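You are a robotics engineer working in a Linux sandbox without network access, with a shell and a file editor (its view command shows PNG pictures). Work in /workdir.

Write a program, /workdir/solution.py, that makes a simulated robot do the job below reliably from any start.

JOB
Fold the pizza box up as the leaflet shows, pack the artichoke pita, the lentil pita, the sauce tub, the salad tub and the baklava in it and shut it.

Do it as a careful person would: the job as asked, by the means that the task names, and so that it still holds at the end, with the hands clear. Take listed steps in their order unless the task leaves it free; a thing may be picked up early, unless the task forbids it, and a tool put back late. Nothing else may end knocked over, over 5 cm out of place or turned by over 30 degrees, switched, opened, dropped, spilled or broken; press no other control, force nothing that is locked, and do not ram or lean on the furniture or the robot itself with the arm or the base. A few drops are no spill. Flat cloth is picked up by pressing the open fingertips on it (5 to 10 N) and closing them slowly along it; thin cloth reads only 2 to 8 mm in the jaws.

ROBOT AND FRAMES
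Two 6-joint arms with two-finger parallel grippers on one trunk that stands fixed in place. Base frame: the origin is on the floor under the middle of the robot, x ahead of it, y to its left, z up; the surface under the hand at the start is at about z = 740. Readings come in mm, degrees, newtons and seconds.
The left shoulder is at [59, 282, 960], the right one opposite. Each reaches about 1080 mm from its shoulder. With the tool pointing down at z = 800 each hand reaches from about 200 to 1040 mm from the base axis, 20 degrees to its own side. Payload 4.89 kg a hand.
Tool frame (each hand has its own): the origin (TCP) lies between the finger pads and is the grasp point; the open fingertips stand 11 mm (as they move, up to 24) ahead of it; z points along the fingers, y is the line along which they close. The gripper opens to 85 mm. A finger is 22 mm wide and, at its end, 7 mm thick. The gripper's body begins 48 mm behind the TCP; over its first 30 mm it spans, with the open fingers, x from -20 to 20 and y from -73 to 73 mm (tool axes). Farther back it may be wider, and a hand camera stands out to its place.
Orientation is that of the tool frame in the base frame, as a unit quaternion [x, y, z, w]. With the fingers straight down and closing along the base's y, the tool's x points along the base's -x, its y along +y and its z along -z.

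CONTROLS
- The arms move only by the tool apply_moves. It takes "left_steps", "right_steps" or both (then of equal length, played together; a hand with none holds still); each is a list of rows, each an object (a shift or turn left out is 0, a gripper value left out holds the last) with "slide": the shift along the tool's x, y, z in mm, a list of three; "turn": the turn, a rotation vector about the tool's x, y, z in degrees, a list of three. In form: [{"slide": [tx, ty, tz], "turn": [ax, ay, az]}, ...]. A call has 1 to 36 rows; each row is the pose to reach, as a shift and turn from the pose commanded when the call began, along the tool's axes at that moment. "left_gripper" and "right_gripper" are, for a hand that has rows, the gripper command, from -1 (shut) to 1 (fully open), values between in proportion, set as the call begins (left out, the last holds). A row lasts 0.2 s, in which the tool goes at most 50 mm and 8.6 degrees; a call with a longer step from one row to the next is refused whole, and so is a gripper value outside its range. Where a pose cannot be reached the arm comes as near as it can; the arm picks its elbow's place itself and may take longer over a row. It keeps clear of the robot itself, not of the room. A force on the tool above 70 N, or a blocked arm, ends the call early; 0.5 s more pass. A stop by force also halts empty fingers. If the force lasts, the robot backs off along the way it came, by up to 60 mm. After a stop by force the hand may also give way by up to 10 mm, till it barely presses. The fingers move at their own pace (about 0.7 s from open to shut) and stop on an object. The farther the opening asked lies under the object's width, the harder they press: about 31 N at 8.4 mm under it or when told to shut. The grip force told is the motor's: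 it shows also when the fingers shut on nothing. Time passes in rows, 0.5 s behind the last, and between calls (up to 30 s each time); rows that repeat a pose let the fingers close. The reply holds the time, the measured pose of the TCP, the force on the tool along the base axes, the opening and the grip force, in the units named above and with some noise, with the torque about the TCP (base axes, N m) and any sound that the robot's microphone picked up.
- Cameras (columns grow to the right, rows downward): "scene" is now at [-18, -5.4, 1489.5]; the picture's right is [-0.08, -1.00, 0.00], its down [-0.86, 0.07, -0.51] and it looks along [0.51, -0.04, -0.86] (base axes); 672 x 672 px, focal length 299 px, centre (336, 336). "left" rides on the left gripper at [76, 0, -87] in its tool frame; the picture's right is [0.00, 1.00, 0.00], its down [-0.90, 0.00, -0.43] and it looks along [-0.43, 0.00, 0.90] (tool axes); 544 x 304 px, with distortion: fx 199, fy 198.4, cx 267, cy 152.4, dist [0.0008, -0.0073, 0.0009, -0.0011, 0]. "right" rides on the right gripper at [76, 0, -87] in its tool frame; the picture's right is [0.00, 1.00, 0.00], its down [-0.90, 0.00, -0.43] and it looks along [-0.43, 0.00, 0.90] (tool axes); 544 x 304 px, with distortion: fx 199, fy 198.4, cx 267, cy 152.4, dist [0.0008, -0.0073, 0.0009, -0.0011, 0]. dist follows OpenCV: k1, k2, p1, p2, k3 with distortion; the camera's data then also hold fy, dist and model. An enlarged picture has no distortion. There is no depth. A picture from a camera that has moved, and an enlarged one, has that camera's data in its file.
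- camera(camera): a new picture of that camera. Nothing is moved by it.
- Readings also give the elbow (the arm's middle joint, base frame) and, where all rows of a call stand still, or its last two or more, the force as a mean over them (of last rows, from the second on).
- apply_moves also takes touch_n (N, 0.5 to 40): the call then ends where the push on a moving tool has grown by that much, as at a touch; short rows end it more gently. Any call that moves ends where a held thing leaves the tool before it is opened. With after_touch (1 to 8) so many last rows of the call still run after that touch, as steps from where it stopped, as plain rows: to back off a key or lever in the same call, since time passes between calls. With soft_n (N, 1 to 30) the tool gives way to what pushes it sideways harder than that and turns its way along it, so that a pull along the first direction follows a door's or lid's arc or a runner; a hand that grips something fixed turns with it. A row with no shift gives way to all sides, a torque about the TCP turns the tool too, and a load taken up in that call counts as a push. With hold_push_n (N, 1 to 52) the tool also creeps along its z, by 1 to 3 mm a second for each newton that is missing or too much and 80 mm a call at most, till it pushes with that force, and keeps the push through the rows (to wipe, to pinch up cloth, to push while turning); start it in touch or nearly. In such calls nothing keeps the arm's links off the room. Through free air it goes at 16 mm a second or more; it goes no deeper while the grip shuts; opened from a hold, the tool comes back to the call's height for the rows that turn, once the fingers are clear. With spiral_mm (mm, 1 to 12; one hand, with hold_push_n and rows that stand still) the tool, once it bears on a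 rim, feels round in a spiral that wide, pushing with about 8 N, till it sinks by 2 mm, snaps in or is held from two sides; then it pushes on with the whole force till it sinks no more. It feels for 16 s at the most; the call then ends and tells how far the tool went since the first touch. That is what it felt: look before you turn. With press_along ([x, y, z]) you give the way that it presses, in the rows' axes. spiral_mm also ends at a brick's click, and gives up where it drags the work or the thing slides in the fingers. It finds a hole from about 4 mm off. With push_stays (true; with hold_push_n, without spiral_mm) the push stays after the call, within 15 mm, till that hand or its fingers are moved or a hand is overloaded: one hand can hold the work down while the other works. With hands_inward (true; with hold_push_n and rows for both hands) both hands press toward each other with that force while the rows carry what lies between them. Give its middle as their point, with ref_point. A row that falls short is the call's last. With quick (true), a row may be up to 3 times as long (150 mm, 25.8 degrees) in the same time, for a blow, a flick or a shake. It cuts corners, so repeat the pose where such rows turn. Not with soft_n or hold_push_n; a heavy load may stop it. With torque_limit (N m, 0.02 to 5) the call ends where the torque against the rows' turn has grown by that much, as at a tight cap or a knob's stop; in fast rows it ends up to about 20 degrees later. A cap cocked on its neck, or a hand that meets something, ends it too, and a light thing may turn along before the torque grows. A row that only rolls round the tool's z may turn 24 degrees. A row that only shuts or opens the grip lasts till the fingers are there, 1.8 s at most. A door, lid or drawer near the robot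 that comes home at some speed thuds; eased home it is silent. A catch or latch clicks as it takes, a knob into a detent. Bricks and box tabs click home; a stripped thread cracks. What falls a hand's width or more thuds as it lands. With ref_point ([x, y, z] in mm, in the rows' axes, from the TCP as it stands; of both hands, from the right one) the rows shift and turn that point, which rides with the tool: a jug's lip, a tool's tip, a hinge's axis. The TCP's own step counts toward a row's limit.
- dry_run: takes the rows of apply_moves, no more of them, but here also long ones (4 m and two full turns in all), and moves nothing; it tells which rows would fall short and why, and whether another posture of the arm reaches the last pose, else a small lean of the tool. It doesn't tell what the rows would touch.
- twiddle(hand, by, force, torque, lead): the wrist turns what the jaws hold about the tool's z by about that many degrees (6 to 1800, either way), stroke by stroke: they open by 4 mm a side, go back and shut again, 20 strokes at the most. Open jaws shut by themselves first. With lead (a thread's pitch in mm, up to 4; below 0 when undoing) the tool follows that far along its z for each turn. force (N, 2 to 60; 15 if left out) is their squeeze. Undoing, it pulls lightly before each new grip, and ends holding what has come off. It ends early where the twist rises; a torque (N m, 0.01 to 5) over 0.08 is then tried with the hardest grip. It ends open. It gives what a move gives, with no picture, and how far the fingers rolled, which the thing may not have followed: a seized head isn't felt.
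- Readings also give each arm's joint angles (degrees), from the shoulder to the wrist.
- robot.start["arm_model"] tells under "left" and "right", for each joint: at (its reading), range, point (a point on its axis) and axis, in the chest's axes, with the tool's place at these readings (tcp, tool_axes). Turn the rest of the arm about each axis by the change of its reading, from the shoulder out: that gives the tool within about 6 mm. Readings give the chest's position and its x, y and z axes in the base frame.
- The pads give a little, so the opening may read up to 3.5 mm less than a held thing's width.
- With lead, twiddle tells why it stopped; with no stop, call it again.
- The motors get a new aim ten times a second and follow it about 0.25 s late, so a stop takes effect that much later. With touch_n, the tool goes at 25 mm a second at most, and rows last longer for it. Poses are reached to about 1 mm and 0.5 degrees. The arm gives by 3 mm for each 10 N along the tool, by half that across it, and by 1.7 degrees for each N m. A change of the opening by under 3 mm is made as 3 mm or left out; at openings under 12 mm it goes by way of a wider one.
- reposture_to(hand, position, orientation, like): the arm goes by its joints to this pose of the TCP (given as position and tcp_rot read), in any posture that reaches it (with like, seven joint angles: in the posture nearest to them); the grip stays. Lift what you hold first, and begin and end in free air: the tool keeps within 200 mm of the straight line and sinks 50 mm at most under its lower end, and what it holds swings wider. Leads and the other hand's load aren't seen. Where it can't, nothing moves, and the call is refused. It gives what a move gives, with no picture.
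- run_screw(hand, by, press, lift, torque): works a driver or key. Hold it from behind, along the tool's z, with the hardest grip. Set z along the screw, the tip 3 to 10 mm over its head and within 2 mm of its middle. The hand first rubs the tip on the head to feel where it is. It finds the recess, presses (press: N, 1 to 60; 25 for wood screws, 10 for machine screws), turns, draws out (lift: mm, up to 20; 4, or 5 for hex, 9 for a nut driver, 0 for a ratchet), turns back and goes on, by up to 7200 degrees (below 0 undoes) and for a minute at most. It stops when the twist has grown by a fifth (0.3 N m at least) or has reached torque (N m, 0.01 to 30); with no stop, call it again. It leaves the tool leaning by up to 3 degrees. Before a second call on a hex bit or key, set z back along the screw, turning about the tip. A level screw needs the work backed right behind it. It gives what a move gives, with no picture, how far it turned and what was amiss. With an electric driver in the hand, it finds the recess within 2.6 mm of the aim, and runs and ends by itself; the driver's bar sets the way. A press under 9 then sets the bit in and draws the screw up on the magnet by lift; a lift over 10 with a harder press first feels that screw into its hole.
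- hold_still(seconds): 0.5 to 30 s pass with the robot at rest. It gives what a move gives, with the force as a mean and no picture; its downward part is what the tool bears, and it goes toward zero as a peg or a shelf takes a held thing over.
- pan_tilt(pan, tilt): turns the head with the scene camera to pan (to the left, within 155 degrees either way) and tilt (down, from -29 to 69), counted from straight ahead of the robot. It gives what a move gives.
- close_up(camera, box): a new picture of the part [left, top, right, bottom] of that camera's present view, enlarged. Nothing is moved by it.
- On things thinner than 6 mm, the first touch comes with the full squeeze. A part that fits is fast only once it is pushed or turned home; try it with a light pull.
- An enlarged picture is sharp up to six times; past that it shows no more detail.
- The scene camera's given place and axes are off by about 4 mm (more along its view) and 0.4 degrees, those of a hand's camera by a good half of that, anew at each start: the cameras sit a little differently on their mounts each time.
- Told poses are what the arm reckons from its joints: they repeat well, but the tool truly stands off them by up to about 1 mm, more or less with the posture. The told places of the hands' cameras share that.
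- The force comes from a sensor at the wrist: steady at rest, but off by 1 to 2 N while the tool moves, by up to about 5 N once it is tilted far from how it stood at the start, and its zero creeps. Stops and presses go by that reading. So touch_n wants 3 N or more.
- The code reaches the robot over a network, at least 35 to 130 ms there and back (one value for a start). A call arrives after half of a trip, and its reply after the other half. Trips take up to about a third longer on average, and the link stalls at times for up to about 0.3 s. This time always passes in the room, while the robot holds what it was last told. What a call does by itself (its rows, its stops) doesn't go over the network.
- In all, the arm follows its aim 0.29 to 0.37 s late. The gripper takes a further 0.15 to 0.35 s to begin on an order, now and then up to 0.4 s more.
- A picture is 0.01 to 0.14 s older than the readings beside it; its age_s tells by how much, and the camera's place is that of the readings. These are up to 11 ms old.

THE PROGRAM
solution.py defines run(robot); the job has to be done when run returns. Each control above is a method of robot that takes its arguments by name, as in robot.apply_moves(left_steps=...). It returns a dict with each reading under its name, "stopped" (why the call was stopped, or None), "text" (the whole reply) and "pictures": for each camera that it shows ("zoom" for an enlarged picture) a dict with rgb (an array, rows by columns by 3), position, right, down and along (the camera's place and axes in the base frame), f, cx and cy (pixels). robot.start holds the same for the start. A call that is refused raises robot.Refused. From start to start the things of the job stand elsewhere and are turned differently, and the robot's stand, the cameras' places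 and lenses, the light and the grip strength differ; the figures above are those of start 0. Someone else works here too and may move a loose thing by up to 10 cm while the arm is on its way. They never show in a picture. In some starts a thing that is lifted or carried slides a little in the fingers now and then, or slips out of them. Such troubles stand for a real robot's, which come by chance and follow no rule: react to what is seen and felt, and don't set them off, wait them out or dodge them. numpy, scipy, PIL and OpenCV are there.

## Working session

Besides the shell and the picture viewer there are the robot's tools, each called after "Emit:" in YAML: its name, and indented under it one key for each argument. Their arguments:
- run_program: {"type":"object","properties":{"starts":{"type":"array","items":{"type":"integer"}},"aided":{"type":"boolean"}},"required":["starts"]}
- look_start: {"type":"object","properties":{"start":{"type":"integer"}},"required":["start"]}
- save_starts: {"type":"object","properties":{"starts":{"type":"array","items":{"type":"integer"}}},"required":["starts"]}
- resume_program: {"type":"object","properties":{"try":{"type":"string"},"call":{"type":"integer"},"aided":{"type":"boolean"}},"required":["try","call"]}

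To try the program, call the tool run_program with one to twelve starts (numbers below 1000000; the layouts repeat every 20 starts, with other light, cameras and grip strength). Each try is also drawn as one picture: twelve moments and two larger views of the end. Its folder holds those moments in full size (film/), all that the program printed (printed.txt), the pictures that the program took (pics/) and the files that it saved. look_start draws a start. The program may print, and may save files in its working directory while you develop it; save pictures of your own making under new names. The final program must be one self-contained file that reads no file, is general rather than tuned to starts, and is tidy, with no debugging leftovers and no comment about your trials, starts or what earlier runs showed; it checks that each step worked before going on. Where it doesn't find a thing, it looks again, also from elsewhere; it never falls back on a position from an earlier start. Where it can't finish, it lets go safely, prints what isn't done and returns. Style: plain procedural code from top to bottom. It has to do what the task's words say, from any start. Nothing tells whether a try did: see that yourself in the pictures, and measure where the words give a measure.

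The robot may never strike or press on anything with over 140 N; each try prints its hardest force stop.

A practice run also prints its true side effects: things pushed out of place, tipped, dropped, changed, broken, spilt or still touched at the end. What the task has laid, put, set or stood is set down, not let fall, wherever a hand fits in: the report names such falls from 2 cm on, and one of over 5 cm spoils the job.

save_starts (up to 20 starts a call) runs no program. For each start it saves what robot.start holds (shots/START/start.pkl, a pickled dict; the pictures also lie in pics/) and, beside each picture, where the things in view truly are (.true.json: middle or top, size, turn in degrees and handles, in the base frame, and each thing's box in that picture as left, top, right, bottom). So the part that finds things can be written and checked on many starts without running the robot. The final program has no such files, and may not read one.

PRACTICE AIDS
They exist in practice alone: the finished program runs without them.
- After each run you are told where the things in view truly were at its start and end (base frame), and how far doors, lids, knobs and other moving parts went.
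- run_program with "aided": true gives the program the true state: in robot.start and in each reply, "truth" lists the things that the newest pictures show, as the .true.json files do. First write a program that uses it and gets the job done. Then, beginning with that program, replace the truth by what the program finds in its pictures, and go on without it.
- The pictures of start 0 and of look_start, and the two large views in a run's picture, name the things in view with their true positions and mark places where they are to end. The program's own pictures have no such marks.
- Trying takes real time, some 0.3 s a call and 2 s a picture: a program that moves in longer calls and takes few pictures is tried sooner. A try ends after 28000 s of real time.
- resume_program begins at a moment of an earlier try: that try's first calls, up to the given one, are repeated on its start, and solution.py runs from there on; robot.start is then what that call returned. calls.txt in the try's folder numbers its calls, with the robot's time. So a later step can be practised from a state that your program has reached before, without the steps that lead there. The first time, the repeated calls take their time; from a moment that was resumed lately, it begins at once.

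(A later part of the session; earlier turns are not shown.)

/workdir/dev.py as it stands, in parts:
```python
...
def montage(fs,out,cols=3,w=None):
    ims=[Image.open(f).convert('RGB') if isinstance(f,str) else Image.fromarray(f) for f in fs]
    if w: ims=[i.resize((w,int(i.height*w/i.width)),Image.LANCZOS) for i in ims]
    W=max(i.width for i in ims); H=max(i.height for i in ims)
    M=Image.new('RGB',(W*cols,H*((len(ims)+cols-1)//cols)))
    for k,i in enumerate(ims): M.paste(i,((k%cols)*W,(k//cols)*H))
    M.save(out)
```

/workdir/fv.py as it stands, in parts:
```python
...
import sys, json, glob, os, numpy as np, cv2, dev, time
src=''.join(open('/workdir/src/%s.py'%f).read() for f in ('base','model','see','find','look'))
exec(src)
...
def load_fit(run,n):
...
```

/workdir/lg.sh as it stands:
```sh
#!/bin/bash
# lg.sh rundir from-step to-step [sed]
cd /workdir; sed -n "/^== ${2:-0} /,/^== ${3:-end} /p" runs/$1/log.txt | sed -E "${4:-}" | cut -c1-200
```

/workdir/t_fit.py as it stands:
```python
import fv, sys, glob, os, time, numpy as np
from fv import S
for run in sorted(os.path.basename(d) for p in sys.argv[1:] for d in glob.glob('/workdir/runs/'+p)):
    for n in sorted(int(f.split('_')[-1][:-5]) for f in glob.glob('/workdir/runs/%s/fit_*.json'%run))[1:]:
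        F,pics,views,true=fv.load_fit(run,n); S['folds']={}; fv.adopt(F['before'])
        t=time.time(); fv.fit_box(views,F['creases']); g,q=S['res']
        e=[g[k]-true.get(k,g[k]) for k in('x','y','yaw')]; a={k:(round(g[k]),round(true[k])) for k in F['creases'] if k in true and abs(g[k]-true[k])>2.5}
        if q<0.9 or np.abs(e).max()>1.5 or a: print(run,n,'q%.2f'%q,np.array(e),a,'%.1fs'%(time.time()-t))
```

Emit:
run_program:
  starts: [27,46,29,57]
  aided: true

```text
start 27: the program ran to its end; ended at 697 s after 308 calls; force stops 0; side effects: none; picture: runs/043_start27/film.png
truly, at the start (base frame, mm): pizza box middle [399.0, 198.0, 741.0], turned -7.0 degrees; artichoke pita middle [368.0, -64.0, 753.0], turned -79.0 degrees; pizza box inside top [400.0, 199.0, 743.0], turned -7.0 degrees; lentil pita middle [548.0, -67.0, 753.0], turned 171.0 degrees; sauce tub middle [358.0, -173.0, 754.0], turned 29.0 degrees; salad tub middle [571.0, -164.0, 754.0], turned 65.0 degrees; baklava middle [241.0, 3.0, 752.0], turned -9.0 degrees; box leaflet middle [689.0, 309.0, 873.0], turned -88.0 degrees; pizza box right side middle [527.0, 182.0, 741.0], turned to 0.0 degrees (shut 90.0, open 0.0); pizza box right back ear middle [543.0, 313.0, 741.0], turned to 0.0 degrees (shut 90.0, open 0.0); pizza box back wall middle [416.0, 330.0, 741.0], turned to -0.0 degrees (shut 90.0, open 0.0); slotted comb middle [514.0, -415.0, 764.0], turned -90.0 degrees; pizza box right front ear middle [510.0, 50.0, 741.0], turned to -0.0 degrees (shut 90.0, open 0.0); pizza box right lid wing middle [550.0, 446.0, 741.0], turned to 0.0 degrees (shut 90.0, open 0.0); slotted comb middle [466.0, -415.0, 764.0], turned -90.0 degrees; comb holder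 middle [490.0, -415.0, 749.0], turned -90.0 degrees
truly, at the end (base frame, mm): pizza box middle [446.0, 174.0, 741.0], turned -4.0 degrees; artichoke pita middle [368.0, -64.0, 753.0], turned -79.0 degrees; pizza box inside top [446.0, 176.0, 743.0], turned -4.0 degrees; lentil pita middle [548.0, -67.0, 753.0], turned 171.0 degrees; sauce tub middle [358.0, -173.0, 754.0], turned 29.0 degrees; salad tub middle [571.0, -164.0, 754.0], turned 65.0 degrees; baklava middle [241.0, 3.0, 752.0], turned -9.0 degrees; pizza box lid middle [461.0, 420.0, 807.0], turned to 2.5 degrees (shut 90.0, open 0.0); pizza box lid flap middle [467.0, 514.0, 873.0], turned to 57.7 degrees (shut 90.0, open 0.0); pizza box left lid wing middle [363.0, 420.0, 828.0], turned to 89.5 degrees (shut 90.0, open 0.0); pizza box right lid wing middle [555.0, 408.0, 827.0], turned to 94.8 degrees (shut 90.0, open 0.0); pizza box wall top middle [439.0, 71.0, 795.0], turned to 82.0 degrees (shut 90.0, open 0.0); pizza box left front ear middle [367.0, 75.0, 769.0], turned to 89.6 degrees (shut 90.0, open 0.0); pizza box inner wall middle [439.0, 74.0, 769.0], turned to 97.2 degrees (shut 90.0, open 0.0); pizza box front wall middle [439.0, 67.0, 768.0], turned to 89.5 degrees (shut 90.0, open 0.0); pizza box back wall middle [454.0, 305.0, 752.0], turned to 23.4 degrees (shut 90.0, open 0.0)
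truly, parts that move: pizza box right side turns from 90 (shut) to 0 (open) degrees: 0 at the start, 0 to 160.9 on the way, 91 at the end; pizza box right back ear turns from 90 (shut) to 0 (open) degrees: 0 at the start, -77.5 to 172 on the way, 90.4 at the end; pizza box back wall turns from 90 (shut) to 0 (open) degrees: -0 at the start, -0.5 to 90.5 on the way, 23.4 at the end; pizza box right front ear turns from 90 (shut) to 0 (open) degrees: -0 at the start, -77.5 to 172 on the way, 89.6 at the end; pizza box right lid wing turns from 90 (shut) to 0 (open) degrees: 0 at the start, 0 to 172 on the way, 94.8 at the end; pizza box wall top turns from 90 (shut) to 0 (open) degrees: -0 at the start, -0 to 132.6 on the way, 82 at the end; pizza box inner wall turns from 90 (shut) to 0 (open) degrees: 0 at the start, -0.1 to 108 on the way, 97.2 at the end; pizza box front wall turns from 90 (shut) to 0 (open) degrees: -0 at the start, -0 to 90.9 on the way, 89.5 at the end
Not done: folding the wings and the flap of the lid

start 46: the program ran to its end; ended at 545 s after 273 calls; force stops 0; side effects: none; picture: runs/043_start46/film.png
truly, at the start (base frame, mm): pizza box middle [433.0, 172.0, 741.0], turned 24.0 degrees; artichoke pita middle [396.0, -131.0, 753.0], turned 29.0 degrees; pizza box inside top [433.0, 173.0, 743.0], turned 24.0 degrees; lentil pita middle [560.0, -93.0, 753.0], turned 3.0 degrees; sauce tub middle [455.0, -248.0, 754.0], turned 166.0 degrees; salad tub middle [294.0, -111.0, 754.0], turned -82.0 degrees; baklava middle [566.0, -201.0, 752.0], turned 34.0 degrees; box leaflet middle [737.0, 129.0, 873.0], turned -89.0 degrees; pizza box right front ear middle [604.0, 102.0, 741.0], turned to -0.0 degrees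 (shut 90.0, open 0.0); pizza box right side middle [550.0, 224.0, 741.0], turned to 0.0 degrees (shut 90.0, open 0.0); pizza box front wall middle [488.0, 50.0, 741.0], turned to -0.0 degrees (shut 90.0, open 0.0); pizza box wall top middle [500.0, 22.0, 741.0], turned to -0.0 degrees (shut 90.0, open 0.0); pizza box inner wall middle [512.0, -4.0, 741.0], turned to 0.0 degrees (shut 90.0, open 0.0); slotted comb middle [564.0, -515.0, 764.0], turned -90.0 degrees; pizza box right back ear middle [496.0, 345.0, 741.0], turned to 0.0 degrees (shut 90.0, open 0.0); slotted comb middle [516.0, -515.0, 764.0], turned -90.0 degrees
truly, at the end (base frame, mm): pizza box wall top middle [454.0, -19.0, 795.0], turned to 81.4 degrees (shut 90.0, open 0.0); pizza box inner wall middle [454.0, -15.0, 769.0], turned to 97.7 degrees (shut 90.0, open 0.0); pizza box front wall middle [453.0, -22.0, 768.0], turned to 89.5 degrees (shut 90.0, open 0.0); pizza box lid flap middle [454.0, -11.0, 768.0], turned to 86.2 degrees (shut 90.0, open 0.0); pizza box back wall middle [464.0, 192.0, 768.0], turned to 87.7 degrees (shut 90.0, open 0.0); pizza box lid middle [459.0, 91.0, 792.0], turned to 93.6 degrees (shut 90.0, open 0.0); pizza box left lid wing middle [363.0, 93.0, 771.0], turned to 93.2 degrees (shut 90.0, open 0.0); pizza box left side middle [357.0, 89.0, 768.0], turned to 89.5 degrees (shut 90.0, open 0.0); pizza box right lid wing middle [555.0, 84.0, 771.0], turned to 92.3 degrees (shut 90.0, open 0.0); pizza box right side middle [560.0, 79.0, 768.0], turned to 89.7 degrees (shut 90.0, open 0.0); box leaflet middle [737.0, 129.0, 873.0], turned -89.0 degrees; medium divider middle [380.0, -415.0, 782.0], turned 0.0 degrees
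truly, parts that move: pizza box right front ear turns from 90 (shut) to 0 (open) degrees: -0 at the start, -77 to 172 on the way, 89.6 at the end; pizza box right side turns from 90 (shut) to 0 (open) degrees: 0 at the start, 0 to 160.8 on the way, 89.7 at the end; pizza box front wall turns from 90 (shut) to 0 (open) degrees: -0 at the start, -0 to 90 on the way, 89.5 at the end; pizza box wall top turns from 90 (shut) to 0 (open) degrees: -0 at the start, -0 to 130.6 on the way, 81.4 at the end; pizza box inner wall turns from 90 (shut) to 0 (open) degrees: 0 at the start, -0.4 to 109.3 on the way, 97.7 at the end; pizza box right back ear turns from 90 (shut) to 0 (open) degrees: 0 at the start, -77 to 172 on the way, 89.5 at the end; pizza box lid turns from 90 (shut) to 0 (open) degrees: 0 at the start, -0.2 to 93.6 on the way, 93.6 at the end; pizza box right lid wing turns from 90 (shut) to 0 (open) degrees: 0 at the start, 0 to 172 on the way, 92.3 at the end

start 29: the program ran to its end; ended at 584 s after 277 calls; force stops 0; side effects: none; picture: runs/043_start29/film.png
truly, at the start (base frame, mm): pizza box middle [708.0, 218.0, 741.0], turned 24.0 degrees; artichoke pita middle [701.0, -125.0, 753.0], turned -57.0 degrees; pizza box inside top [707.0, 219.0, 743.0], turned 24.0 degrees; lentil pita middle [902.0, -81.0, 753.0], turned -22.0 degrees; sauce tub middle [555.0, -202.0, 754.0], turned -31.0 degrees; salad tub middle [651.0, -234.0, 754.0], turned -158.0 degrees; baklava middle [884.0, -206.0, 752.0], turned -54.0 degrees; pizza box left side middle [591.0, 166.0, 741.0], turned to 0.0 degrees (shut 90.0, open 0.0); medium divider middle [680.0, -365.0, 782.0], turned 0.0 degrees; tall divider middle [680.0, -405.0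, 790.0], turned 0.0 degrees; pizza box left front ear middle [645.0, 45.0, 741.0], turned to 0.0 degrees (shut 90.0, open 0.0); pizza box left back ear middle [537.0, 287.0, 741.0], turned to 0.0 degrees (shut 90.0, open 0.0); short divider middle [680.0, -445.0, 774.0], turned 0.0 degrees; short divider middle [680.0, -485.0, 774.0], turned 0.0 degrees; divider holder middle [680.0, -465.0, 753.0], turned -90.0 degrees; tall divider middle [680.0, -525.0, 790.0], turned 0.0 degrees
truly, at the end (base frame, mm): pizza box middle [718.0, 50.0, 741.0], turned -1.0 degrees; pizza box wall top middle [716.0, -54.0, 795.0], turned to 81.1 degrees (shut 90.0, open 0.0); pizza box lid flap middle [716.0, -45.0, 772.0], turned to 87.3 degrees (shut 90.0, open 0.0); pizza box inner wall middle [716.0, -50.0, 769.0], turned to 98.1 degrees (shut 90.0, open 0.0); pizza box front wall middle [716.0, -57.0, 768.0], turned to 89.5 degrees (shut 90.0, open 0.0); pizza box lid middle [718.0, 57.0, 794.0], turned to 92.5 degrees (shut 90.0, open 0.0); pizza box back wall middle [719.0, 158.0, 768.0], turned to 87.7 degrees (shut 90.0, open 0.0); pizza box left lid wing middle [622.0, 54.0, 773.0], turned to 92.8 degrees (shut 90.0, open 0.0); pizza box left side middle [616.0, 51.0, 768.0], turned to 89.3 degrees (shut 90.0, open 0.0); pizza box right side middle [819.0, 49.0, 768.0], turned to 90.5 degrees (shut 90.0, open 0.0); box leaflet middle [1033.0, 215.0, 873.0], turned -90.0 degrees; medium divider middle [680.0, -365.0, 782.0], turned 0.0 degrees; tall divider middle [680.0, -405.0, 790.0], turned 0.0 degrees; short divider middle [680.0, -445.0, 774.0], turned 0.0 degrees
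truly, parts that move: pizza box left side turns from 90 (shut) to 0 (open) degrees: 0 at the start, 0 to 160.3 on the way, 89.3 at the end; pizza box left front ear turns from 90 (shut) to 0 (open) degrees: 0 at the start, -75.5 to 172 on the way, 89.6 at the end; pizza box left back ear turns from 90 (shut) to 0 (open) degrees: 0 at the start, -75.5 to 172 on the way, 90.6 at the end; pizza box wall top turns from 90 (shut) to 0 (open) degrees: -0 at the start, -0 to 124.4 on the way, 81.1 at the end; pizza box front wall turns from 90 (shut) to 0 (open) degrees: -0 at the start, -0 to 91.2 on the way, 89.5 at the end; pizza box inner wall turns from 90 (shut) to 0 (open) degrees: -0 at the start, -0.1 to 108.5 on the way, 98.1 at the end; pizza box lid turns from 90 (shut) to 0 (open) degrees: 0 at the start, -0.6 to 92.5 on the way, 92.5 at the end; pizza box right lid wing turns from 90 (shut) to 0 (open) degrees: 0 at the start, 0 to 171.6 on the way, 92.9 at the end

start 57: the program ran to its end; ended at 607 s after 332 calls; force stops 0; side effects: none; picture: runs/043_start57/film.png
truly, at the start (base frame, mm): pizza box middle [473.0, 303.0, 741.0], turned 9.0 degrees; artichoke pita middle [312.0, -40.0, 753.0], turned -105.0 degrees; pizza box inside top [472.0, 305.0, 743.0], turned 9.0 degrees; lentil pita middle [549.0, 27.0, 753.0], turned 178.0 degrees; sauce tub middle [326.0, -154.0, 754.0], turned 28.0 degrees; salad tub middle [429.0, -34.0, 754.0], turned 99.0 degrees; baklava middle [652.0, -83.0, 752.0], turned 173.0 degrees; box leaflet middle [745.0, 224.0, 873.0], turned -91.0 degrees; pizza box right side middle [599.0, 324.0, 741.0], turned to 0.0 degrees (shut 90.0, open 0.0); pizza box right back ear middle [577.0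, 455.0, 741.0], turned to 0.0 degrees (shut 90.0, open 0.0); pizza box back wall middle [451.0, 435.0, 741.0], turned to -0.0 degrees (shut 90.0, open 0.0); pizza box right front ear middle [621.0, 193.0, 741.0], turned to -0.0 degrees (shut 90.0, open 0.0); pizza box front wall middle [494.0, 172.0, 741.0], turned to -0.0 degrees (shut 90.0, open 0.0); medium divider middle [380.0, -315.0, 782.0], turned 0.0 degrees; pizza box wall top middle [499.0, 142.0, 741.0], turned to -0.0 degrees (shut 90.0, open 0.0); pizza box right lid wing middle [546.0, 584.0, 741.0], turned to 0.0 degrees (shut 90.0, open 0.0)
truly, at the end (base frame, mm): pizza box middle [466.0, 193.0, 741.0], turned -2.0 degrees; pizza box wall top middle [462.0, 89.0, 795.0], turned to 82.5 degrees (shut 90.0, open 0.0); pizza box lid flap middle [462.0, 97.0, 775.0], turned to 88.2 degrees (shut 90.0, open 0.0); pizza box inner wall middle [462.0, 93.0, 769.0], turned to 97.3 degrees (shut 90.0, open 0.0); pizza box front wall middle [462.0, 86.0, 768.0], turned to 89.5 degrees (shut 90.0, open 0.0); pizza box lid middle [466.0, 199.0, 796.0], turned to 90.9 degrees (shut 90.0, open 0.0); pizza box left lid wing middle [370.0, 199.0, 775.0], turned to 92.7 degrees (shut 90.0, open 0.0); pizza box back wall middle [469.0, 300.0, 768.0], turned to 88.2 degrees (shut 90.0, open 0.0); pizza box left side middle [364.0, 196.0, 768.0], turned to 89.2 degrees (shut 90.0, open 0.0); pizza box right side middle [567.0, 189.0, 768.0], turned to 90.6 degrees (shut 90.0, open 0.0); box leaflet middle [745.0, 224.0, 873.0], turned -91.0 degrees; medium divider middle [380.0, -315.0, 782.0], turned 0.0 degrees
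truly, parts that move: pizza box right side turns from 90 (shut) to 0 (open) degrees: 0 at the start, 0 to 160.9 on the way, 90.6 at the end; pizza box right back ear turns from 90 (shut) to 0 (open) degrees: 0 at the start, -77.3 to 172 on the way, 89.6 at the end; pizza box back wall turns from 90 (shut) to 0 (open) degrees: -0 at the start, -0.5 to 90.5 on the way, 88.2 at the end; pizza box right front ear turns from 90 (shut) to 0 (open) degrees: -0 at the start, -77.4 to 172 on the way, 89.6 at the end; pizza box front wall turns from 90 (shut) to 0 (open) degrees: -0 at the start, -0 to 91.1 on the way, 89.5 at the end; pizza box wall top turns from 90 (shut) to 0 (open) degrees: -0 at the start, -0 to 130.1 on the way, 82.5 at the end; pizza box right lid wing turns from 90 (shut) to 0 (open) degrees: 0 at the start, 0 to 172 on the way, 93.6 at the end; pizza box inner wall turns from 90 (shut) to 0 (open) degrees: 0 at the start, -0.1 to 110 on the way, 97.3 at the end
```

```bash
cd /workdir; ./lg.sh 043_start27 10 end | grep -v '^edge\|^pried\|^under'| head -40; for s in 46 29 57; do echo; ./lg.sh 043_start$s 0 14 | grep '^==\|fit#\|CHECK\|TROUB\|  #\| #\|slid' | grep -A100 '== 12\|CHECK\|TROUB' | cut -c1-150; done
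```

```text
== 10 folding in the far back ear call 114 t240
squeezed l[99.1 85.1 53.7] F[3.8 0.3 1.1] w8/20 fbe=172 err 0,0,0
shoved r[-43.3 -19.3 28.5] F[0.1 0.4 15.5] w0/16 fbe=91 err 0,0,-1
fit#128 q0.98 box 405,158,-0.3 err -0.0,0.9,-0.3 fbe=90(91)
== 11 folding in the near back ear call 128 t268
squeezed r[-99.8 78.3 52.5] F[-2.3 -1. 0.7] w8/10 nbe=172 err 0,0,-0
fit#139 q0.98 box 405,158,-0.3 err 0.0,1.1,-0.3 nbe=89(91)
== 12 raising the back wall call 139 t291
up l[0. 77.4 293.6] F[0.3 0.1 1.4] w0/16 bw=86 lf=31 err 1,2,1
fit#152 q0.99 box 405,155,-0.6 err -0.1,0.1,0.4 bw=21(86)
== 13 folding the wings and the flap of the lid call 152 t321
shoved r[-49.2 227.6 28.2] F[4.1 -3.5 16.2] w0/17 lf=28 err -2,0,-1
fit#164 q1.00 box 399,158,-0.5 err -0.2,1.0,-0.5
flat l[50.9 234.3 35. ] F[2.7 -0.6 11.5] w31/0 r[-50.9 226. 27.7] F[-2.2 -7.3 45.8] w0/16 fW=172 lf=28 err -1,0,-1
shoved r[-50.7 226.1 28.1] F[-1.7 -1.5 14.3] w0/16 fW=94 lf=27 err 17,0,2
fit#176 q1.00 box 442,159,-3.1 err -0.4,0.1,-0.1 fW=95(94)
flap l[-20.2 367.8 48.8] F[1.5 4.3 1.1] w0/16 fW=94 lf=116 err 0,0,-0
flat r[-50.9 231.1 34.7] F[-1.8 0.1 4.3] w31/1 l[49.9 245.9 27.8] F[5.8 -6.7 46.9] w0/16 fW=94 lf=58 nW=172 err 0,0,-0
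up l[-0.3 72.8 247.8] F[0.7 0.7 0.7] w0/16 bw=90 l=16 lf=58 err -1,0,-0
fit#199 q0.96 box 443,160,-3.2 err -0.3,0.9,-0.2 bw=26(26) lf=59(58) fW=46(94) nW=93(94)
CHECK FAILED
shoved r[-48.9 228.1 28.4] F[3.7 -0.1 18.2] w0/16 fW=92 lf=57 nW=92 err -15,-2,-2
fit#214 q0.80 box 412,164,-1.5 err -0.6,1.2,-0.5 fW=46(92)
flat l[51.8 234.3 34.8] F[2.7 -1.2 11.5] w30/1 r[-57.8 225.6 28.1] F[0.8 -6.6 43.7] w0/17 fW=172 lf=57 nW=92 err 0,1,-1
shoved r[-57.7 225.6 28.2] F[-1.2 1.1 16.5] w0/16 fW=99 lf=57 nW=92 err 12,1,1
fit#222 q1.00 box 446,163,-3.4 err -0.1,0.2,-0.4 fW=99(99)
up l[0.3 72.1 248. ] F[0.8 0.4 1.5] w0/16 bw=90 l=17 lf=58 err -1,0,-0
fit#235 q0.96 box 447,165,-3.6 err -0.3,0.6,0.4 bw=27(26) lf=59(58) fW=50(97) nW=91(92)
CHECK FAILED
shoved r[-49.4 227.7 28.1] F[5.4 -2.9 16.7] w0/16 fW=94 lf=57 nW=90 err -18,-1,-3
fit#250 q0.80 box 415,169,-1.5 err -0.6,2.2,-0.5 fW=50(94)
flat l[51.3 234.7 34.9] F[2.7 -1. 11.5] w30/1 r[-59.2 225. 27.7] F[1.9 -9.2 44.1] w0/16 fW=172 lf=57 nW=90 err 0,1,-1
shoved r[-58.8 225.1 28.1] F[-2.5 -1.4 15.3] w0/16 fW=102 lf=57 nW=90 err 11,2,1
fit#258 q1.00 box 445,169,-3.3 err -0.5,0.6,-0.3 fW=101(102)
up l[-0.3 72.3 247.6] F[0.6 0.7 1.2] w0/16 bw=90 l=17 lf=58 err 0,0,-0
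fit#271 q0.95 box 446,169,-3.5 err -0.0,0.3,-0.5 bw=25(24) lf=59(58) fW=45(94) nW=89(90)
CHECK FAILED
shoved r[-48.4 228.1 28.1] F[4.1 -3.5 16.2] w0/16 fW=93 lf=57 nW=90 err -17,-1,-2
fit#286 q0.81 box 415,174,-1.5 err -0.3,2.0,-0.5 fW=44(93)
flat l[51.5 233.9 34.8] F[2.5 -2.9 12.2] w31/1 r[-58. 225.6 27.7] F[1. -7.1 44.8] w0/16 fW=172 lf=57 nW=90 err 0,1,-1

== 12 raising the back wall call 137 t289
fit#150 q0.98 box 433,81,-0.7 err 1.4,-3.0,0.3 bw=20(85) lf=29(35) nfe=96(90)
== 13 folding the wings and the flap of the lid call 150 t318
fit#167 q1.00 box 459,85,-2.5 err 0.9,-0.8,0.5 fW=94(94) nfe=96(90)
fit#189 q0.94 box 459,87,-2.5 err 0.3,0.7,0.5 bw=25(25) lf=58(57) fW=91(92) nW=94(94) nfe=96(90)
== 14 packing the artichoke pita call 189 t406

== 12 raising the back wall call 142 t312
fit#155 q0.98 box 712,58,-0.8 err -1.5,-1.9,-0.8 bw=20(86) lf=27(32) ffe=95(90)
== 13 folding the wings and the flap of the lid call 155 t343
fit#169 q1.00 box 714,60,-0.7 err -1.3,-0.2,-0.7 fW=94(93) ffe=95(90)
fit#193 q0.96 box 717,60,-0.8 err -0.5,-1.3,0.2 bw=24(26) lf=55(57) fW=91(93) ffe=95(90) nW=93(93)
== 14 packing the artichoke pita call 193 t432

== 12 raising the back wall call 138 t283
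fit#151 q0.99 box 445,207,-0.3 err -0.7,-0.1,-0.3 bw=21(84) ffe=95(90) nfe=96(90)
== 13 folding the wings and the flap of the lid call 151 t312
fit#168 q1.00 box 465,210,-1.6 err -0.3,0.5,0.4 fW=94(94) ffe=95(90) nfe=96(90)
fit#192 q0.92 box 466,210,-1.7 err -0.1,0.2,0.3 bw=25(25) lf=56(57) fW=93(94) ffe=95(90) nW=93(93) nfe=96(90)
== 14 packing the artichoke pita call 192 t402
```

```bash
cd /workdir; python3 fv.py 043_start27:199 043_start46:189
```

```text
(no output)
```

View /workdir/pics/m.png

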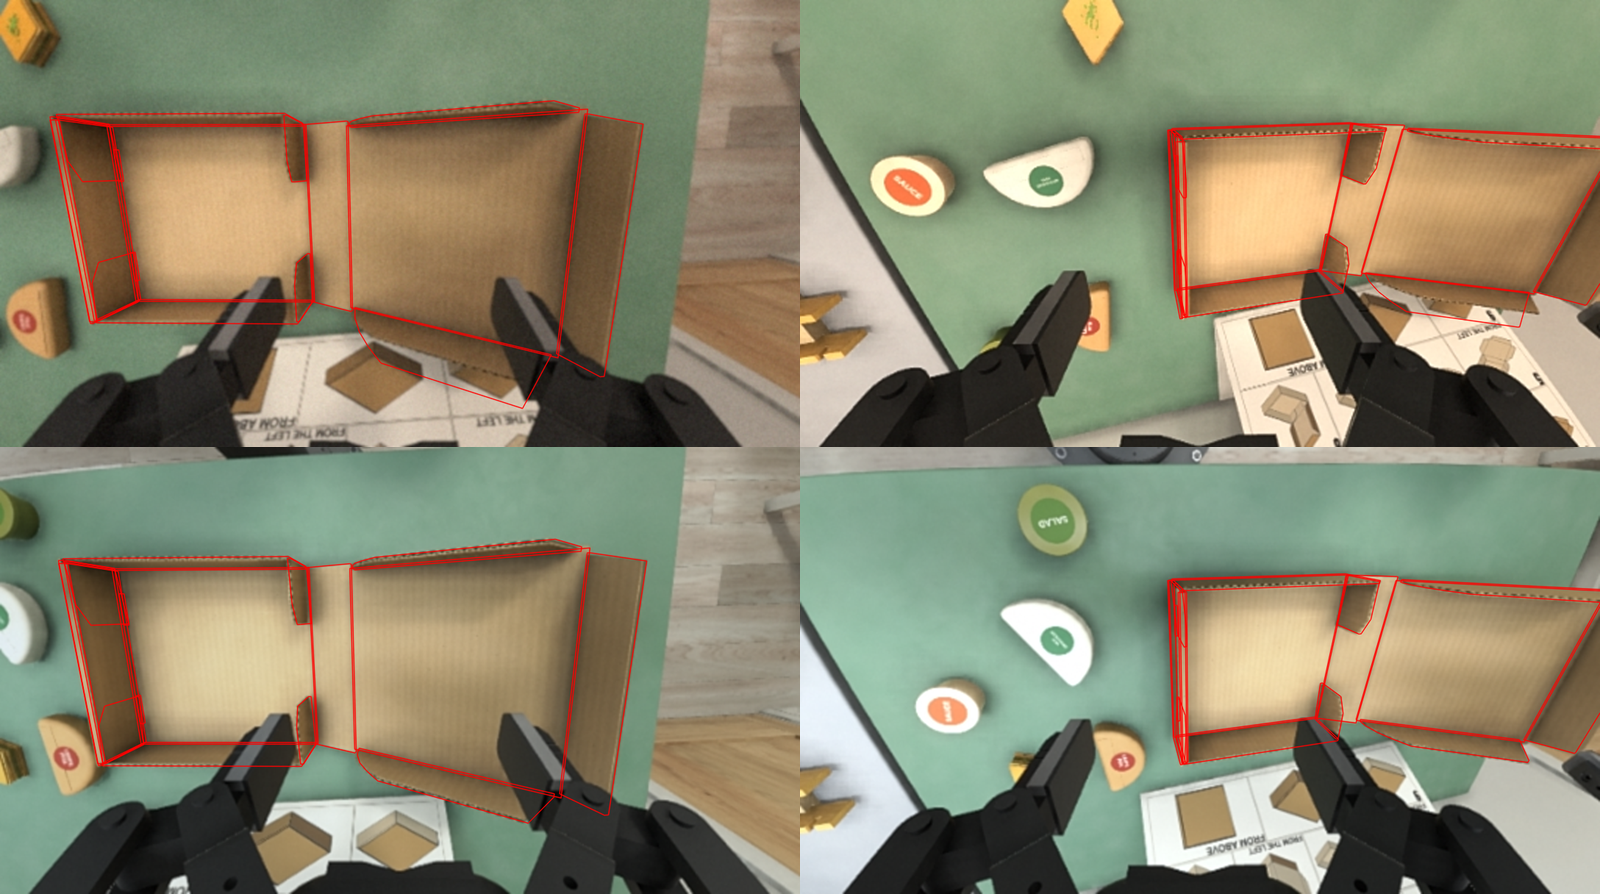

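```bash
cd /workdir; cat > sub.py <<'EOF'
def sub(f,a,b):
    f='/workdir/src/%s.py'%f; s=open(f).read(); assert s.count(a)==1,(f,a,s.count(a)); open(f,'w').write(s.replace(a,b))
EOF
python3 - <<'EOF'
from sub import sub
sub('see','''    view = dict(camera=camera, tint=tint, tone=(np.clip(2 * share - 1, -1, 1) * known).astype(np.float32),
''','''    paper = (off < -0.18) & (tint[..., 2] > 0) & (camera != 'scene')
    view = dict(camera=camera, tint=tint, tone=np.float32(np.clip(2 * share - 1, -1, 1) * known - 0.5 * paper),
''')
EOF
python3 t_fit.py '043*' | grep -v "ear': (9\|back wall': (2"; python3 - <<'EOF'
import fv,dev,numpy as np
ims=[]
for r,n in (('043_start27',199),('043_start57',192)):
    F,pics,views,true=fv.load_fit(r,n)
    ims+=[np.uint8(np.dstack([127+120*v['tone']]*3)) for v in views]
dev.montage(ims,'/workdir/pics/m.png',2)
EOF
```

```text
043_start27 199 q0.96 [-0.3  0.8 -0.2] {'far wing': (82, 94)} 0.2s
043_start27 214 q0.80 [-0.6  1.2 -0.5] {} 0.1s
043_start27 235 q0.98 [-0.3  0.6  0.4] {'far wing': (78, 97)} 0.2s
043_start27 250 q0.80 [-0.6  2.2 -0.5] {} 0.1s
043_start27 271 q0.95 [-0.1  0.3 -0.5] {'far wing': (83, 94)} 0.2s
043_start27 286 q0.81 [-0.3  2.  -0.5] {} 0.1s
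043_start27 307 q0.95 [-0.8  0.7  0.4] {'far wing': (86, 95)} 0.2s
043_start29 142 q1.00 [ 0.  -0.2 -0.5] {'near back ear': (88, 91)} 0.1s
043_start29 277 q0.99 [-1.  -0.1  0.1] {'lid': (90, 92)} 0.3s
043_start46 137 q0.97 [0.1 0.4 0.6] {'near back ear': (88, 91)} 0.1s
043_start46 273 q0.96 [-0.   1.1  0.3] {'lid': (89, 94)} 0.3s
043_start57 138 q0.95 [-0.1  0.3 -0.1] {'near back ear': (87, 90)} 0.1s
043_start57 332 q0.97 [-0.8  0.5  0. ] {'lid': (88, 91), 'lid flap': (85, 88)} 0.3s
```

View /workdir/pics/m.png

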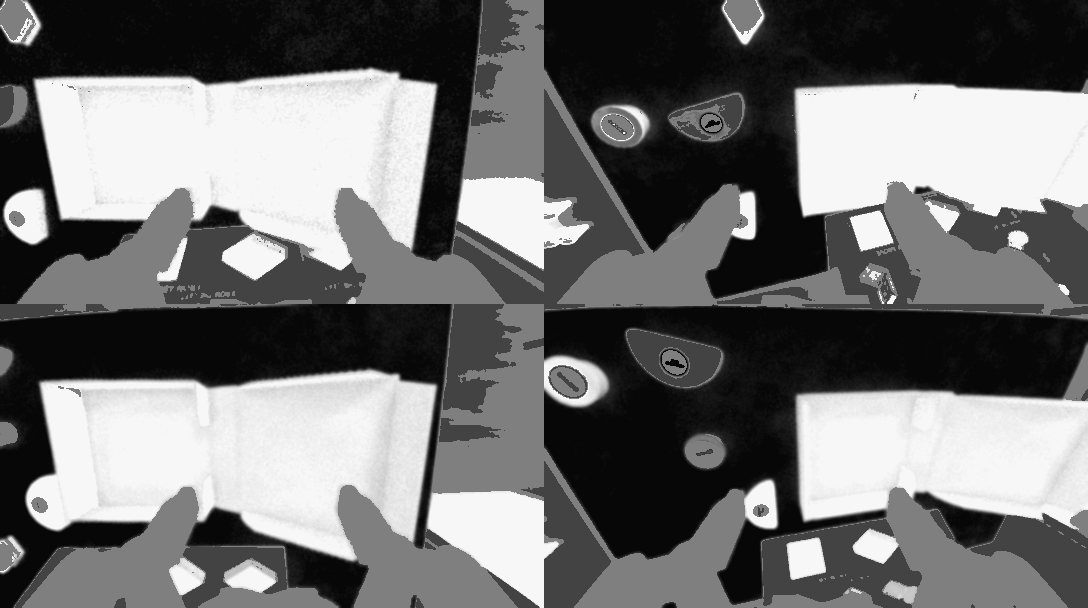

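```bash
cd /workdir; python3 - <<'EOF'
from sub import sub
sub('see','- 0.5 * paper','- 0.6 * paper')
sub('find','cv2.blur(np.float32(tone < -0.5)','cv2.blur(np.float32(tone < -0.65)')
EOF
python3 t_fit.py '043*' '041*' | grep -v "ear': (9\|back wall': (2"; for s in 46 29 57; do ./lg.sh 043_start$s 14 end | cut -c1-130 | grep -v "NO$" | head -60 | tail -n +$([ $s = 46 ] && echo 1 || echo 100); done
```

```text
041_start29 126 q1.00 [ 0.1 -0.7  0.1] {'near back ear': (88, 91)} 0.1s
041_start57 71 q1.00 [-0.4  0.6  0.5] {'wall top': (-3, 0)} 0.2s
041_start57 76 q1.00 [-0.6  0.3  0.5] {'wall top': (-4, 0)} 0.2s
043_start27 199 q0.92 [-0.3  0.9 -0.2] {'far wing': (67, 94)} 0.3s
043_start27 214 q0.80 [-0.6  1.2 -0.5] {} 0.1s
043_start27 250 q0.80 [-0.6  2.2 -0.5] {} 0.1s
043_start27 286 q0.81 [-0.3  2.  -0.5] {} 0.1s
043_start27 307 q0.91 [-0.8  0.6  0.4] {'far wing': (20, 95)} 0.2s
043_start29 142 q1.00 [ 0.  -0.2 -0.5] {'near back ear': (88, 91)} 0.1s
043_start29 277 q0.99 [-1.  -0.1  0.1] {'lid': (90, 92)} 0.3s
043_start46 137 q0.97 [0.1 0.4 0.6] {'near back ear': (88, 91)} 0.1s
043_start46 273 q0.96 [-0.   1.1  0.3] {'lid': (89, 94)} 0.3s
043_start57 138 q0.95 [-0.1  0.3 -0.1] {'near back ear': (87, 90)} 0.1s
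043_start57 332 q0.97 [-0.8  0.5  0. ] {'lid': (88, 91), 'lid flap': (85, 88)} 0.3s
== 14 packing the artichoke pita call 189 t406
see artichoke pita right 0.63 [396. -130. 753.] y30 err [0.4 1. 0. ] 1
see lentil pita right 0.61 [561. -91. 753.] y3 err [1.4 2. 0. ] 0
see salad tub right 0.77 [294. -110. 754.] y0 err [0.4 0.5 0. ] 0
between 0.38 [-1. -1. 13.1]
grip r[-54. -218.8 25. ] F[-0.1 -0.7 0.2] w52/5 nfe=90 err 0,0,1
lifted r[-54.2 -219. 99. ] F[-0.4 -0.6 -1.2] w52/6 nfe=90 err 0,0,1
over r[29.1 61.8 57.9] F[0. -0.4 -0.4] w52/5 err 0,0,1
down r[29. 61.6 27.6] F[0.1 -0.5 -0.4] w52/6 err 0,0,1
see artichoke pita right 0.40 [490. 147. 756.] y12 err [-0.2 0.2 0. ] 1
== 15 packing the lentil pita call 202 t427
see lentil pita right 0.54 [560. -91. 753.] y3 err [-0.1 2. 0. ] 0
see baklava right 0.67 [566. -199. 752.] y33 err [-0.1 2. 0. ] -1
between 0.47 [0.5 -1. 13.1]
grip r[108.6 -173.6 25. ] F[0. -0.3 1.3] w52/4 nfe=90 err 0,0,1
lifted r[107.8 -173. 99.8] F[0. -0.4 -0.9] w52/4 nfe=90 err 0,0,1
over r[46.6 -8.2 57.8] F[-0.4 -0. -0.4] w52/4 err 0,0,1
down r[46.7 -8.2 33.6] F[-0.1 -0.4 -0.9] w52/3 err 0,0,1
see lentil pita right 0.43 [508. 77. 756.] y321 err [1.8 -0.3 0. ] -1
== 16 packing the sauce tub call 215 t446
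see sauce tub right 0.68 [455. -247. 754.] y0 err [-0.1 1. 0. ] 0
see salad tub right 0.69 [294. -112. 754.] y0 err [0.4 -1. 0. ] 0
see baklava right 0.58 [564. -200. 752.] y33 err [-1.6 0.5 0. ] -1
between 0.33 [0.5 0.5 14.1]
grip r[10. -333.2 24.9] F[-0.4 -0. 0.6] w52/18 nfe=90 err 0,0,1
lifted r[10. -333.1 99.8] F[0.2 -0.3 -0.8] w52/17 nfe=90 err 0,0,1
over r[2.5 -54.9 57.6] F[-0.1 -0.5 -0.2] w52/18 nfe=90 err 0,0,1
down r[2.8 -54.5 27.8] F[-0.1 -0.2 0.9] w52/18 nfe=90 err 0,0,1
see sauce tub right 0.33 [460. 32. 757.] y0 err [-0.2 -0.3 0. ] 0
== 17 packing the salad tub call 228 t466
see salad tub right 0.51 [293. -110. 754.] y0 err [-1.1 0.5 0. ] 0
see baklava right 0.60 [567. -199. 752.] y27 err [1.4 2. 0. ] -7
between 0.29 [0.5 0.5 14.1]
grip r[-158.1 -204.2 25.7] F[0.1 -0.1 0.3] w52/18 nfe=90 err 0,0,1
lifted r[-158.6 -204.6 99.6] F[0.2 -0.4 -1.1] w52/17 nfe=90 err 0,0,1
over r[-54.9 -25.3 57.8] F[-0.1 -0.1 -0.1] w52/18 nfe=90 err 0,0,1
down r[-54.5 -24.5 28.4] F[0.2 0.3 0.6] w52/17 nfe=90 err 0,0,1
see salad tub right 0.51 [403. 65. 757.] y0 err [-0.2 0.7 0. ] 0
== 18 packing the baklava call 241 t485
see baklava right 0.64 [566. -200. 752.] y33 err [-0.1 0.5 0. ] -1
see salad tub right 0.50 [404. 60. 757.] y0 err [1.3 -3.8 0. ] 0
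between 0.38 [2. 0.5 12.1]
grip r[118.7 -281.7 27. ] F[-0.1 0.1 0.8] w37/4 nfe=90 err 0,0,1
lifted r[118.8 -281.8 101.6] F[-0.1 -0.2 -1.1] w37/4 nfe=90 err 0,0,1
over r[-51.5 44. 60.9] F[0.1 -0.2 -0.3] w37/3 nfe=90 err 0,0,1
down r[-50.4 44.1 29.6] F[-0.5 -0.2 0.4] w37/4 nfe=90 err 0,0,1
see baklava right 0.61 [415. 134. 755.] y138 err [3.8 0.7 0. ] -2
== 19 checking that all is packed call 254 t504
fit#257 q0.97 box 459,86,-2.5 err 0.1,0.5,0.5 bw=26(25) nfe=96(90)
see artichoke pita left 0.67 [490. 145. 756.] y12 err [-0.4 -1.5 0. ] 1
see lentil pita left 0.69 [505. 79. 756.] y321 err [-1.4 2.5 0. ] -1
see sauce tub left 0.37 [460. 33. 757.] y0 err [-0.4 1. 0. ] 0
see salad tub left 0.73 [404. 64. 757.] y0 err [1.1 0.5 0. ] 0
see baklava left 0.35 [412. 132. 755.] y138 err [0.6 -1. 0. ] -2
== 20 shutting the lid call 257 t508
lowered r[-0.7 -122.2 73.8] F[-1.1 -2.8 7. ] w0/18 l[-0.6 34.4 118. ] F[1.6 0.4 0. ] w0/18 l=64 lf=57 nfe=90 err 0,0,0
caught r[0. -94.8 125.6] F[-0.2 -0.5 0.8] w70/0 l[-0.6 34.7 117.6] F[1.6 0.5 -1.5] w0/20 bw=90 l=69 lf=57 err 0,0,0
stop r[-0.1 -95.1 125.6] F[-0.1 -0.2 0.3] w70/1 l[-0.6 123.3 59.5] F[0.4 0.7 -0.8] w0/21 bw=90 l=69 lf=57 err 0,0,0
bend r[-0.7 -83.6 112.5] F[0.2 -1.6 0.7] w70/1 l[-0.7 123.4 59.4] F[0.6 0.8 -0.8] w0/18 bw=89 l=74 lf=60 err 0,0,0
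bend r[-0.1 -72.1 103.2] F[0.3 -2.5 0.8] w70/1 l[-0.7 123.7 59.4] F[0.2 2.5 -0.8] w0/18 bw=88 l=76 lf=76 err 0,0,0
```

```bash
cd /workdir; ./lg.sh 043_start46 20 end | tail -6 | cut -c1-150; for s in 29 57; do echo; ./lg.sh 043_start$s 14 20 | grep -v "NO$\|^lifted\|^over" | awk '/^==/{n=$5; print; next} /^see/{ if ($2==n || $2=="baklava" && n=="baklava") print; next} {print}' | sed 's/ nfe=90//; s/ ffe=90//; s/ err [-0-9,]*$//' | cut -c1-110; done
```

```text
bend r[-0.4 -60.4 97.1] F[-0. -4.1 0.8] w71/1 l[-1.1 124.1 59.3] F[-0.4 4. -0.9] w0/18 bw=87 l=79 lf=97 err 1,0,0
bend r[-0.3 -62.5 83.2] F[-0.8 -5.1 2.2] w71/3 l[-1. 123.9 59.3] F[-0.5 3.5 -0.9] w0/18 bw=87 l=85 lf=95 err 0,0,0
shut r[0. -87.9 66.9] F[-0.2 -0.5 0.6] w70/0 l[-0.5 123.5 59.4] F[-0.4 0.4 -1.1] w0/21 bw=88 lf=86 nfe=90 err 1,2,0
free r[-0.3 -86.6 166.8] F[-0.4 -0. -0.4] w70/0 l[-0.2 176. 171. ] F[-0. 0.1 -1.3] w0/21 bw=88 l=94 lf=86 nfe=90 err 1,2,0
fit#273 q0.96 box 458,85,-2.7 err -0.0,1.1,0.3 bw=88(88) l=89(94) lf=86(86) nfe=96(90)
== end at call 273 t545

== 14 packing the artichoke pita call 193 t432
see artichoke pita right 0.80 [701. -126. 753.] y303 err [-0.4 -0.5 0. ] 0
between 0.53 [-1. -1. 13.1]
grip r[-13.9 -185.5 25.6] F[-0.5 -0. 1.2] w52/5
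down r[29. 61.4 27.8] F[-0.4 0.3 0.6] w52/4
see artichoke pita right 0.43 [746. 119. 756.] y12 err [-1.5 -2.3 0. ] -1
== 15 packing the lentil pita call 206 t457
see lentil pita right 0.65 [902. -80. 753.] y339 err [-0.4 0.5 0. ] 1
between 0.62 [2. -1. 13.1]
grip r[186.3 -137.5 26. ] F[0.2 -0.3 0.9] w53/4
down r[47.2 -8.3 28.4] F[-0.1 0.1 -0.1] w53/4
see lentil pita right 0.57 [766. 50. 756.] y321 err [1. -1.3 0. ] -2
== 16 packing the sauce tub call 219 t480
see sauce tub right 0.66 [554. -202. 754.] y0 err [-1.4 0. 0. ] 0
between 0.35 [0.5 2. 14.1]
grip r[-161. -264.2 25.8] F[-0.3 0.1 0.2] w52/18
down r[2.5 -54.6 28.8] F[-0.3 -0. 1.3] w52/18
see sauce tub right 0.39 [718. 6. 757.] y0 err [-1. 0.2 0. ] 0
== 17 packing the salad tub call 232 t501
see salad tub right 0.81 [650. -234. 754.] y0 err [-1.4 0.5 0. ] 0
between 0.56 [-1. 0.5 14.1]
grip r[-65.1 -294.3 25. ] F[-0.1 -0.2 0.2] w52/17
down r[-55.3 -24.7 28.2] F[-0.3 -0.2 0.9] w52/17
see salad tub right 0.57 [662. 36. 757.] y0 err [-1.5 0.2 0. ] 0
== 18 packing the baklava call 245 t520
see baklava right 0.69 [882. -206. 752.] y123 err [-1.9 -0.5 0. ] -3
between 0.52 [-1. -1. 12.1]
grip r[167.4 -265. 27.4] F[-0. 0.1 0.8] w37/4
down r[-51.6 42.5 30.1] F[-0.6 0.1 0.8] w37/4
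see baklava right 0.59 [668. 104. 755.] y30 err [0.5 0.7 0. ] 0
== 19 checking that all is packed call 258 t542
fit#261 q0.96 box 717,60,-0.8 err -0.6,-1.2,0.2 bw=24(26) ffe=95(90)
== 20 shutting the lid call 261 t546

== 14 packing the artichoke pita call 192 t402
see artichoke pita right 0.79 [359. -13. 753.] y243 err [-3.2 -1. 0. ] 0
see artichoke pita right 0.67 [369. -7. 753.] y243 err [-0.7 1. 0. ] 0
see artichoke pita right 0.65 [369. -7. 753.] y243 err [-0.7 1. 0. ] 0
between 0.44 [0.5 0.5 13.1]
see artichoke pita right 0.64 [369. -7. 753.] y243 err [-0.7 1. 0. ] 0
see artichoke pita right 0.64 [369. -7. 753.] y243 err [-0.7 1. 0. ] 0
between 0.44 [-1. 0.5 13.1]
see artichoke pita right 0.63 [369. -7. 753.] y243 err [-0.7 1. 0. ] 0
see artichoke pita right 0.64 [369. -7. 753.] y243 err [-0.7 1. 0. ] 0
between 0.44 [-1. 0.5 13.1]
see artichoke pita right 0.66 [369. -7. 753.] y243 err [-0.7 1. 0. ] 0
see artichoke pita right 0.65 [369. -7. 753.] y243 err [-0.7 1. 0. ] 0
between 0.45 [0.5 0.5 13.1]
see artichoke pita right 0.65 [369. -7. 753.] y243 err [-0.7 1. 0. ] 0
see artichoke pita right 0.65 [369. -7. 753.] y243 err [-0.7 1. 0. ] 0
between 0.44 [0.5 0.5 13.1]
see artichoke pita right 0.64 [369. -7. 753.] y243 err [-0.7 1. 0. ] 0
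see artichoke pita right 0.65 [369. -7. 753.] y243 err [-0.7 1. 0. ] 0
between 0.44 [0.5 0.5 13.1]
see artichoke pita right 0.65 [369. -7. 753.] y243 err [-0.7 1. 0. ] 0
see artichoke pita right 0.65 [369. -7. 753.] y243 err [-0.7 1. 0. ] 0
nudged r[-110.9 -186.8 49.3] F[1.6 -1.4 3.7] w0/32
see artichoke pita right 0.64 [359. 16. 753.] y243 err [0.8 0.5 0. ] 1
see artichoke pita right 0.64 [359. 16. 753.] y243 err [0.8 0.5 0. ] 1
between 0.46 [-1. 2. 13.1]
grip r[-101.6 -197.2 24.6] F[0.1 0.5 0.5] w52/5
down r[28.1 62. 27. ] F[0.3 0.2 0.9] w52/4
see artichoke pita right 0.65 [495. 269. 756.] y12 err [-1.1 -1.8 0. ] 0
== 15 packing the lentil pita call 258 t480
see lentil pita right 0.56 [549. 26. 753.] y177 err [0.3 -1. 0. ] -1
between 0.57 [2. 2. 13.1]
grip r[89. -181.3 25.9] F[-0.2 0.1 1.5] w52/4
down r[47.3 -7.7 29. ] F[0.2 0.4 -0.4] w52/4
see lentil pita right 0.71 [513. 200. 756.] y321 err [-0.1 -0.8 0. ] -1
== 16 packing the sauce tub call 271 t504
see sauce tub right 0.58 [326. -152. 754.] y0 err [-0.2 1.5 0. ] 0
between 0.38 [0.5 -1. 14.1]
grip r[-128.2 -366.5 25.4] F[-0.1 0.1 0.7] w52/20
down r[4.3 -54.7 28.4] F[0.2 0.5 0.8] w52/20
see sauce tub right 0.52 [468. 155. 757.] y0 err [-0.1 1.2 0. ] 0
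== 17 packing the salad tub call 284 t526
see salad tub right 0.70 [428. -34. 754.] y0 err [-0.2 0. 0. ] 0
between 0.43 [-1. -1. 14.1]
grip r[-31.1 -245.6 24.9] F[0.3 0.3 0.6] w52/20
down r[-55.1 -25. 28. ] F[0.2 0. 1.1] w52/20
see salad tub right 0.69 [411. 187. 757.] y0 err [-0.1 -0.3 0. ] 0
== 18 packing the baklava call 297 t545
see baklava right 0.64 [653. -82. 752.] y174 err [0.8 1. 0. ] 1
see baklava right 0.66 [653. -84. 752.] y174 err [0.8 -0.5 0. ] 1
between 0.40 [-8.5 0.5 12.1]
grip r[195.8 -288.5 26.6] F[-0.1 0.1 1.3] w37/5
down r[-51.6 42.7 29.2] F[-0.2 0.3 1.4] w37/5
see baklava right 0.71 [418. 254. 755.] y315 err [2.4 0.2 0. ] -6
== 19 checking that all is packed call 312 t566
fit#315 q0.96 box 466,210,-1.7 err -0.2,-0.1,0.3 bw=25(25) ffe=95(90) nfe=96(90)
== 20 shutting the lid call 315 t571
```

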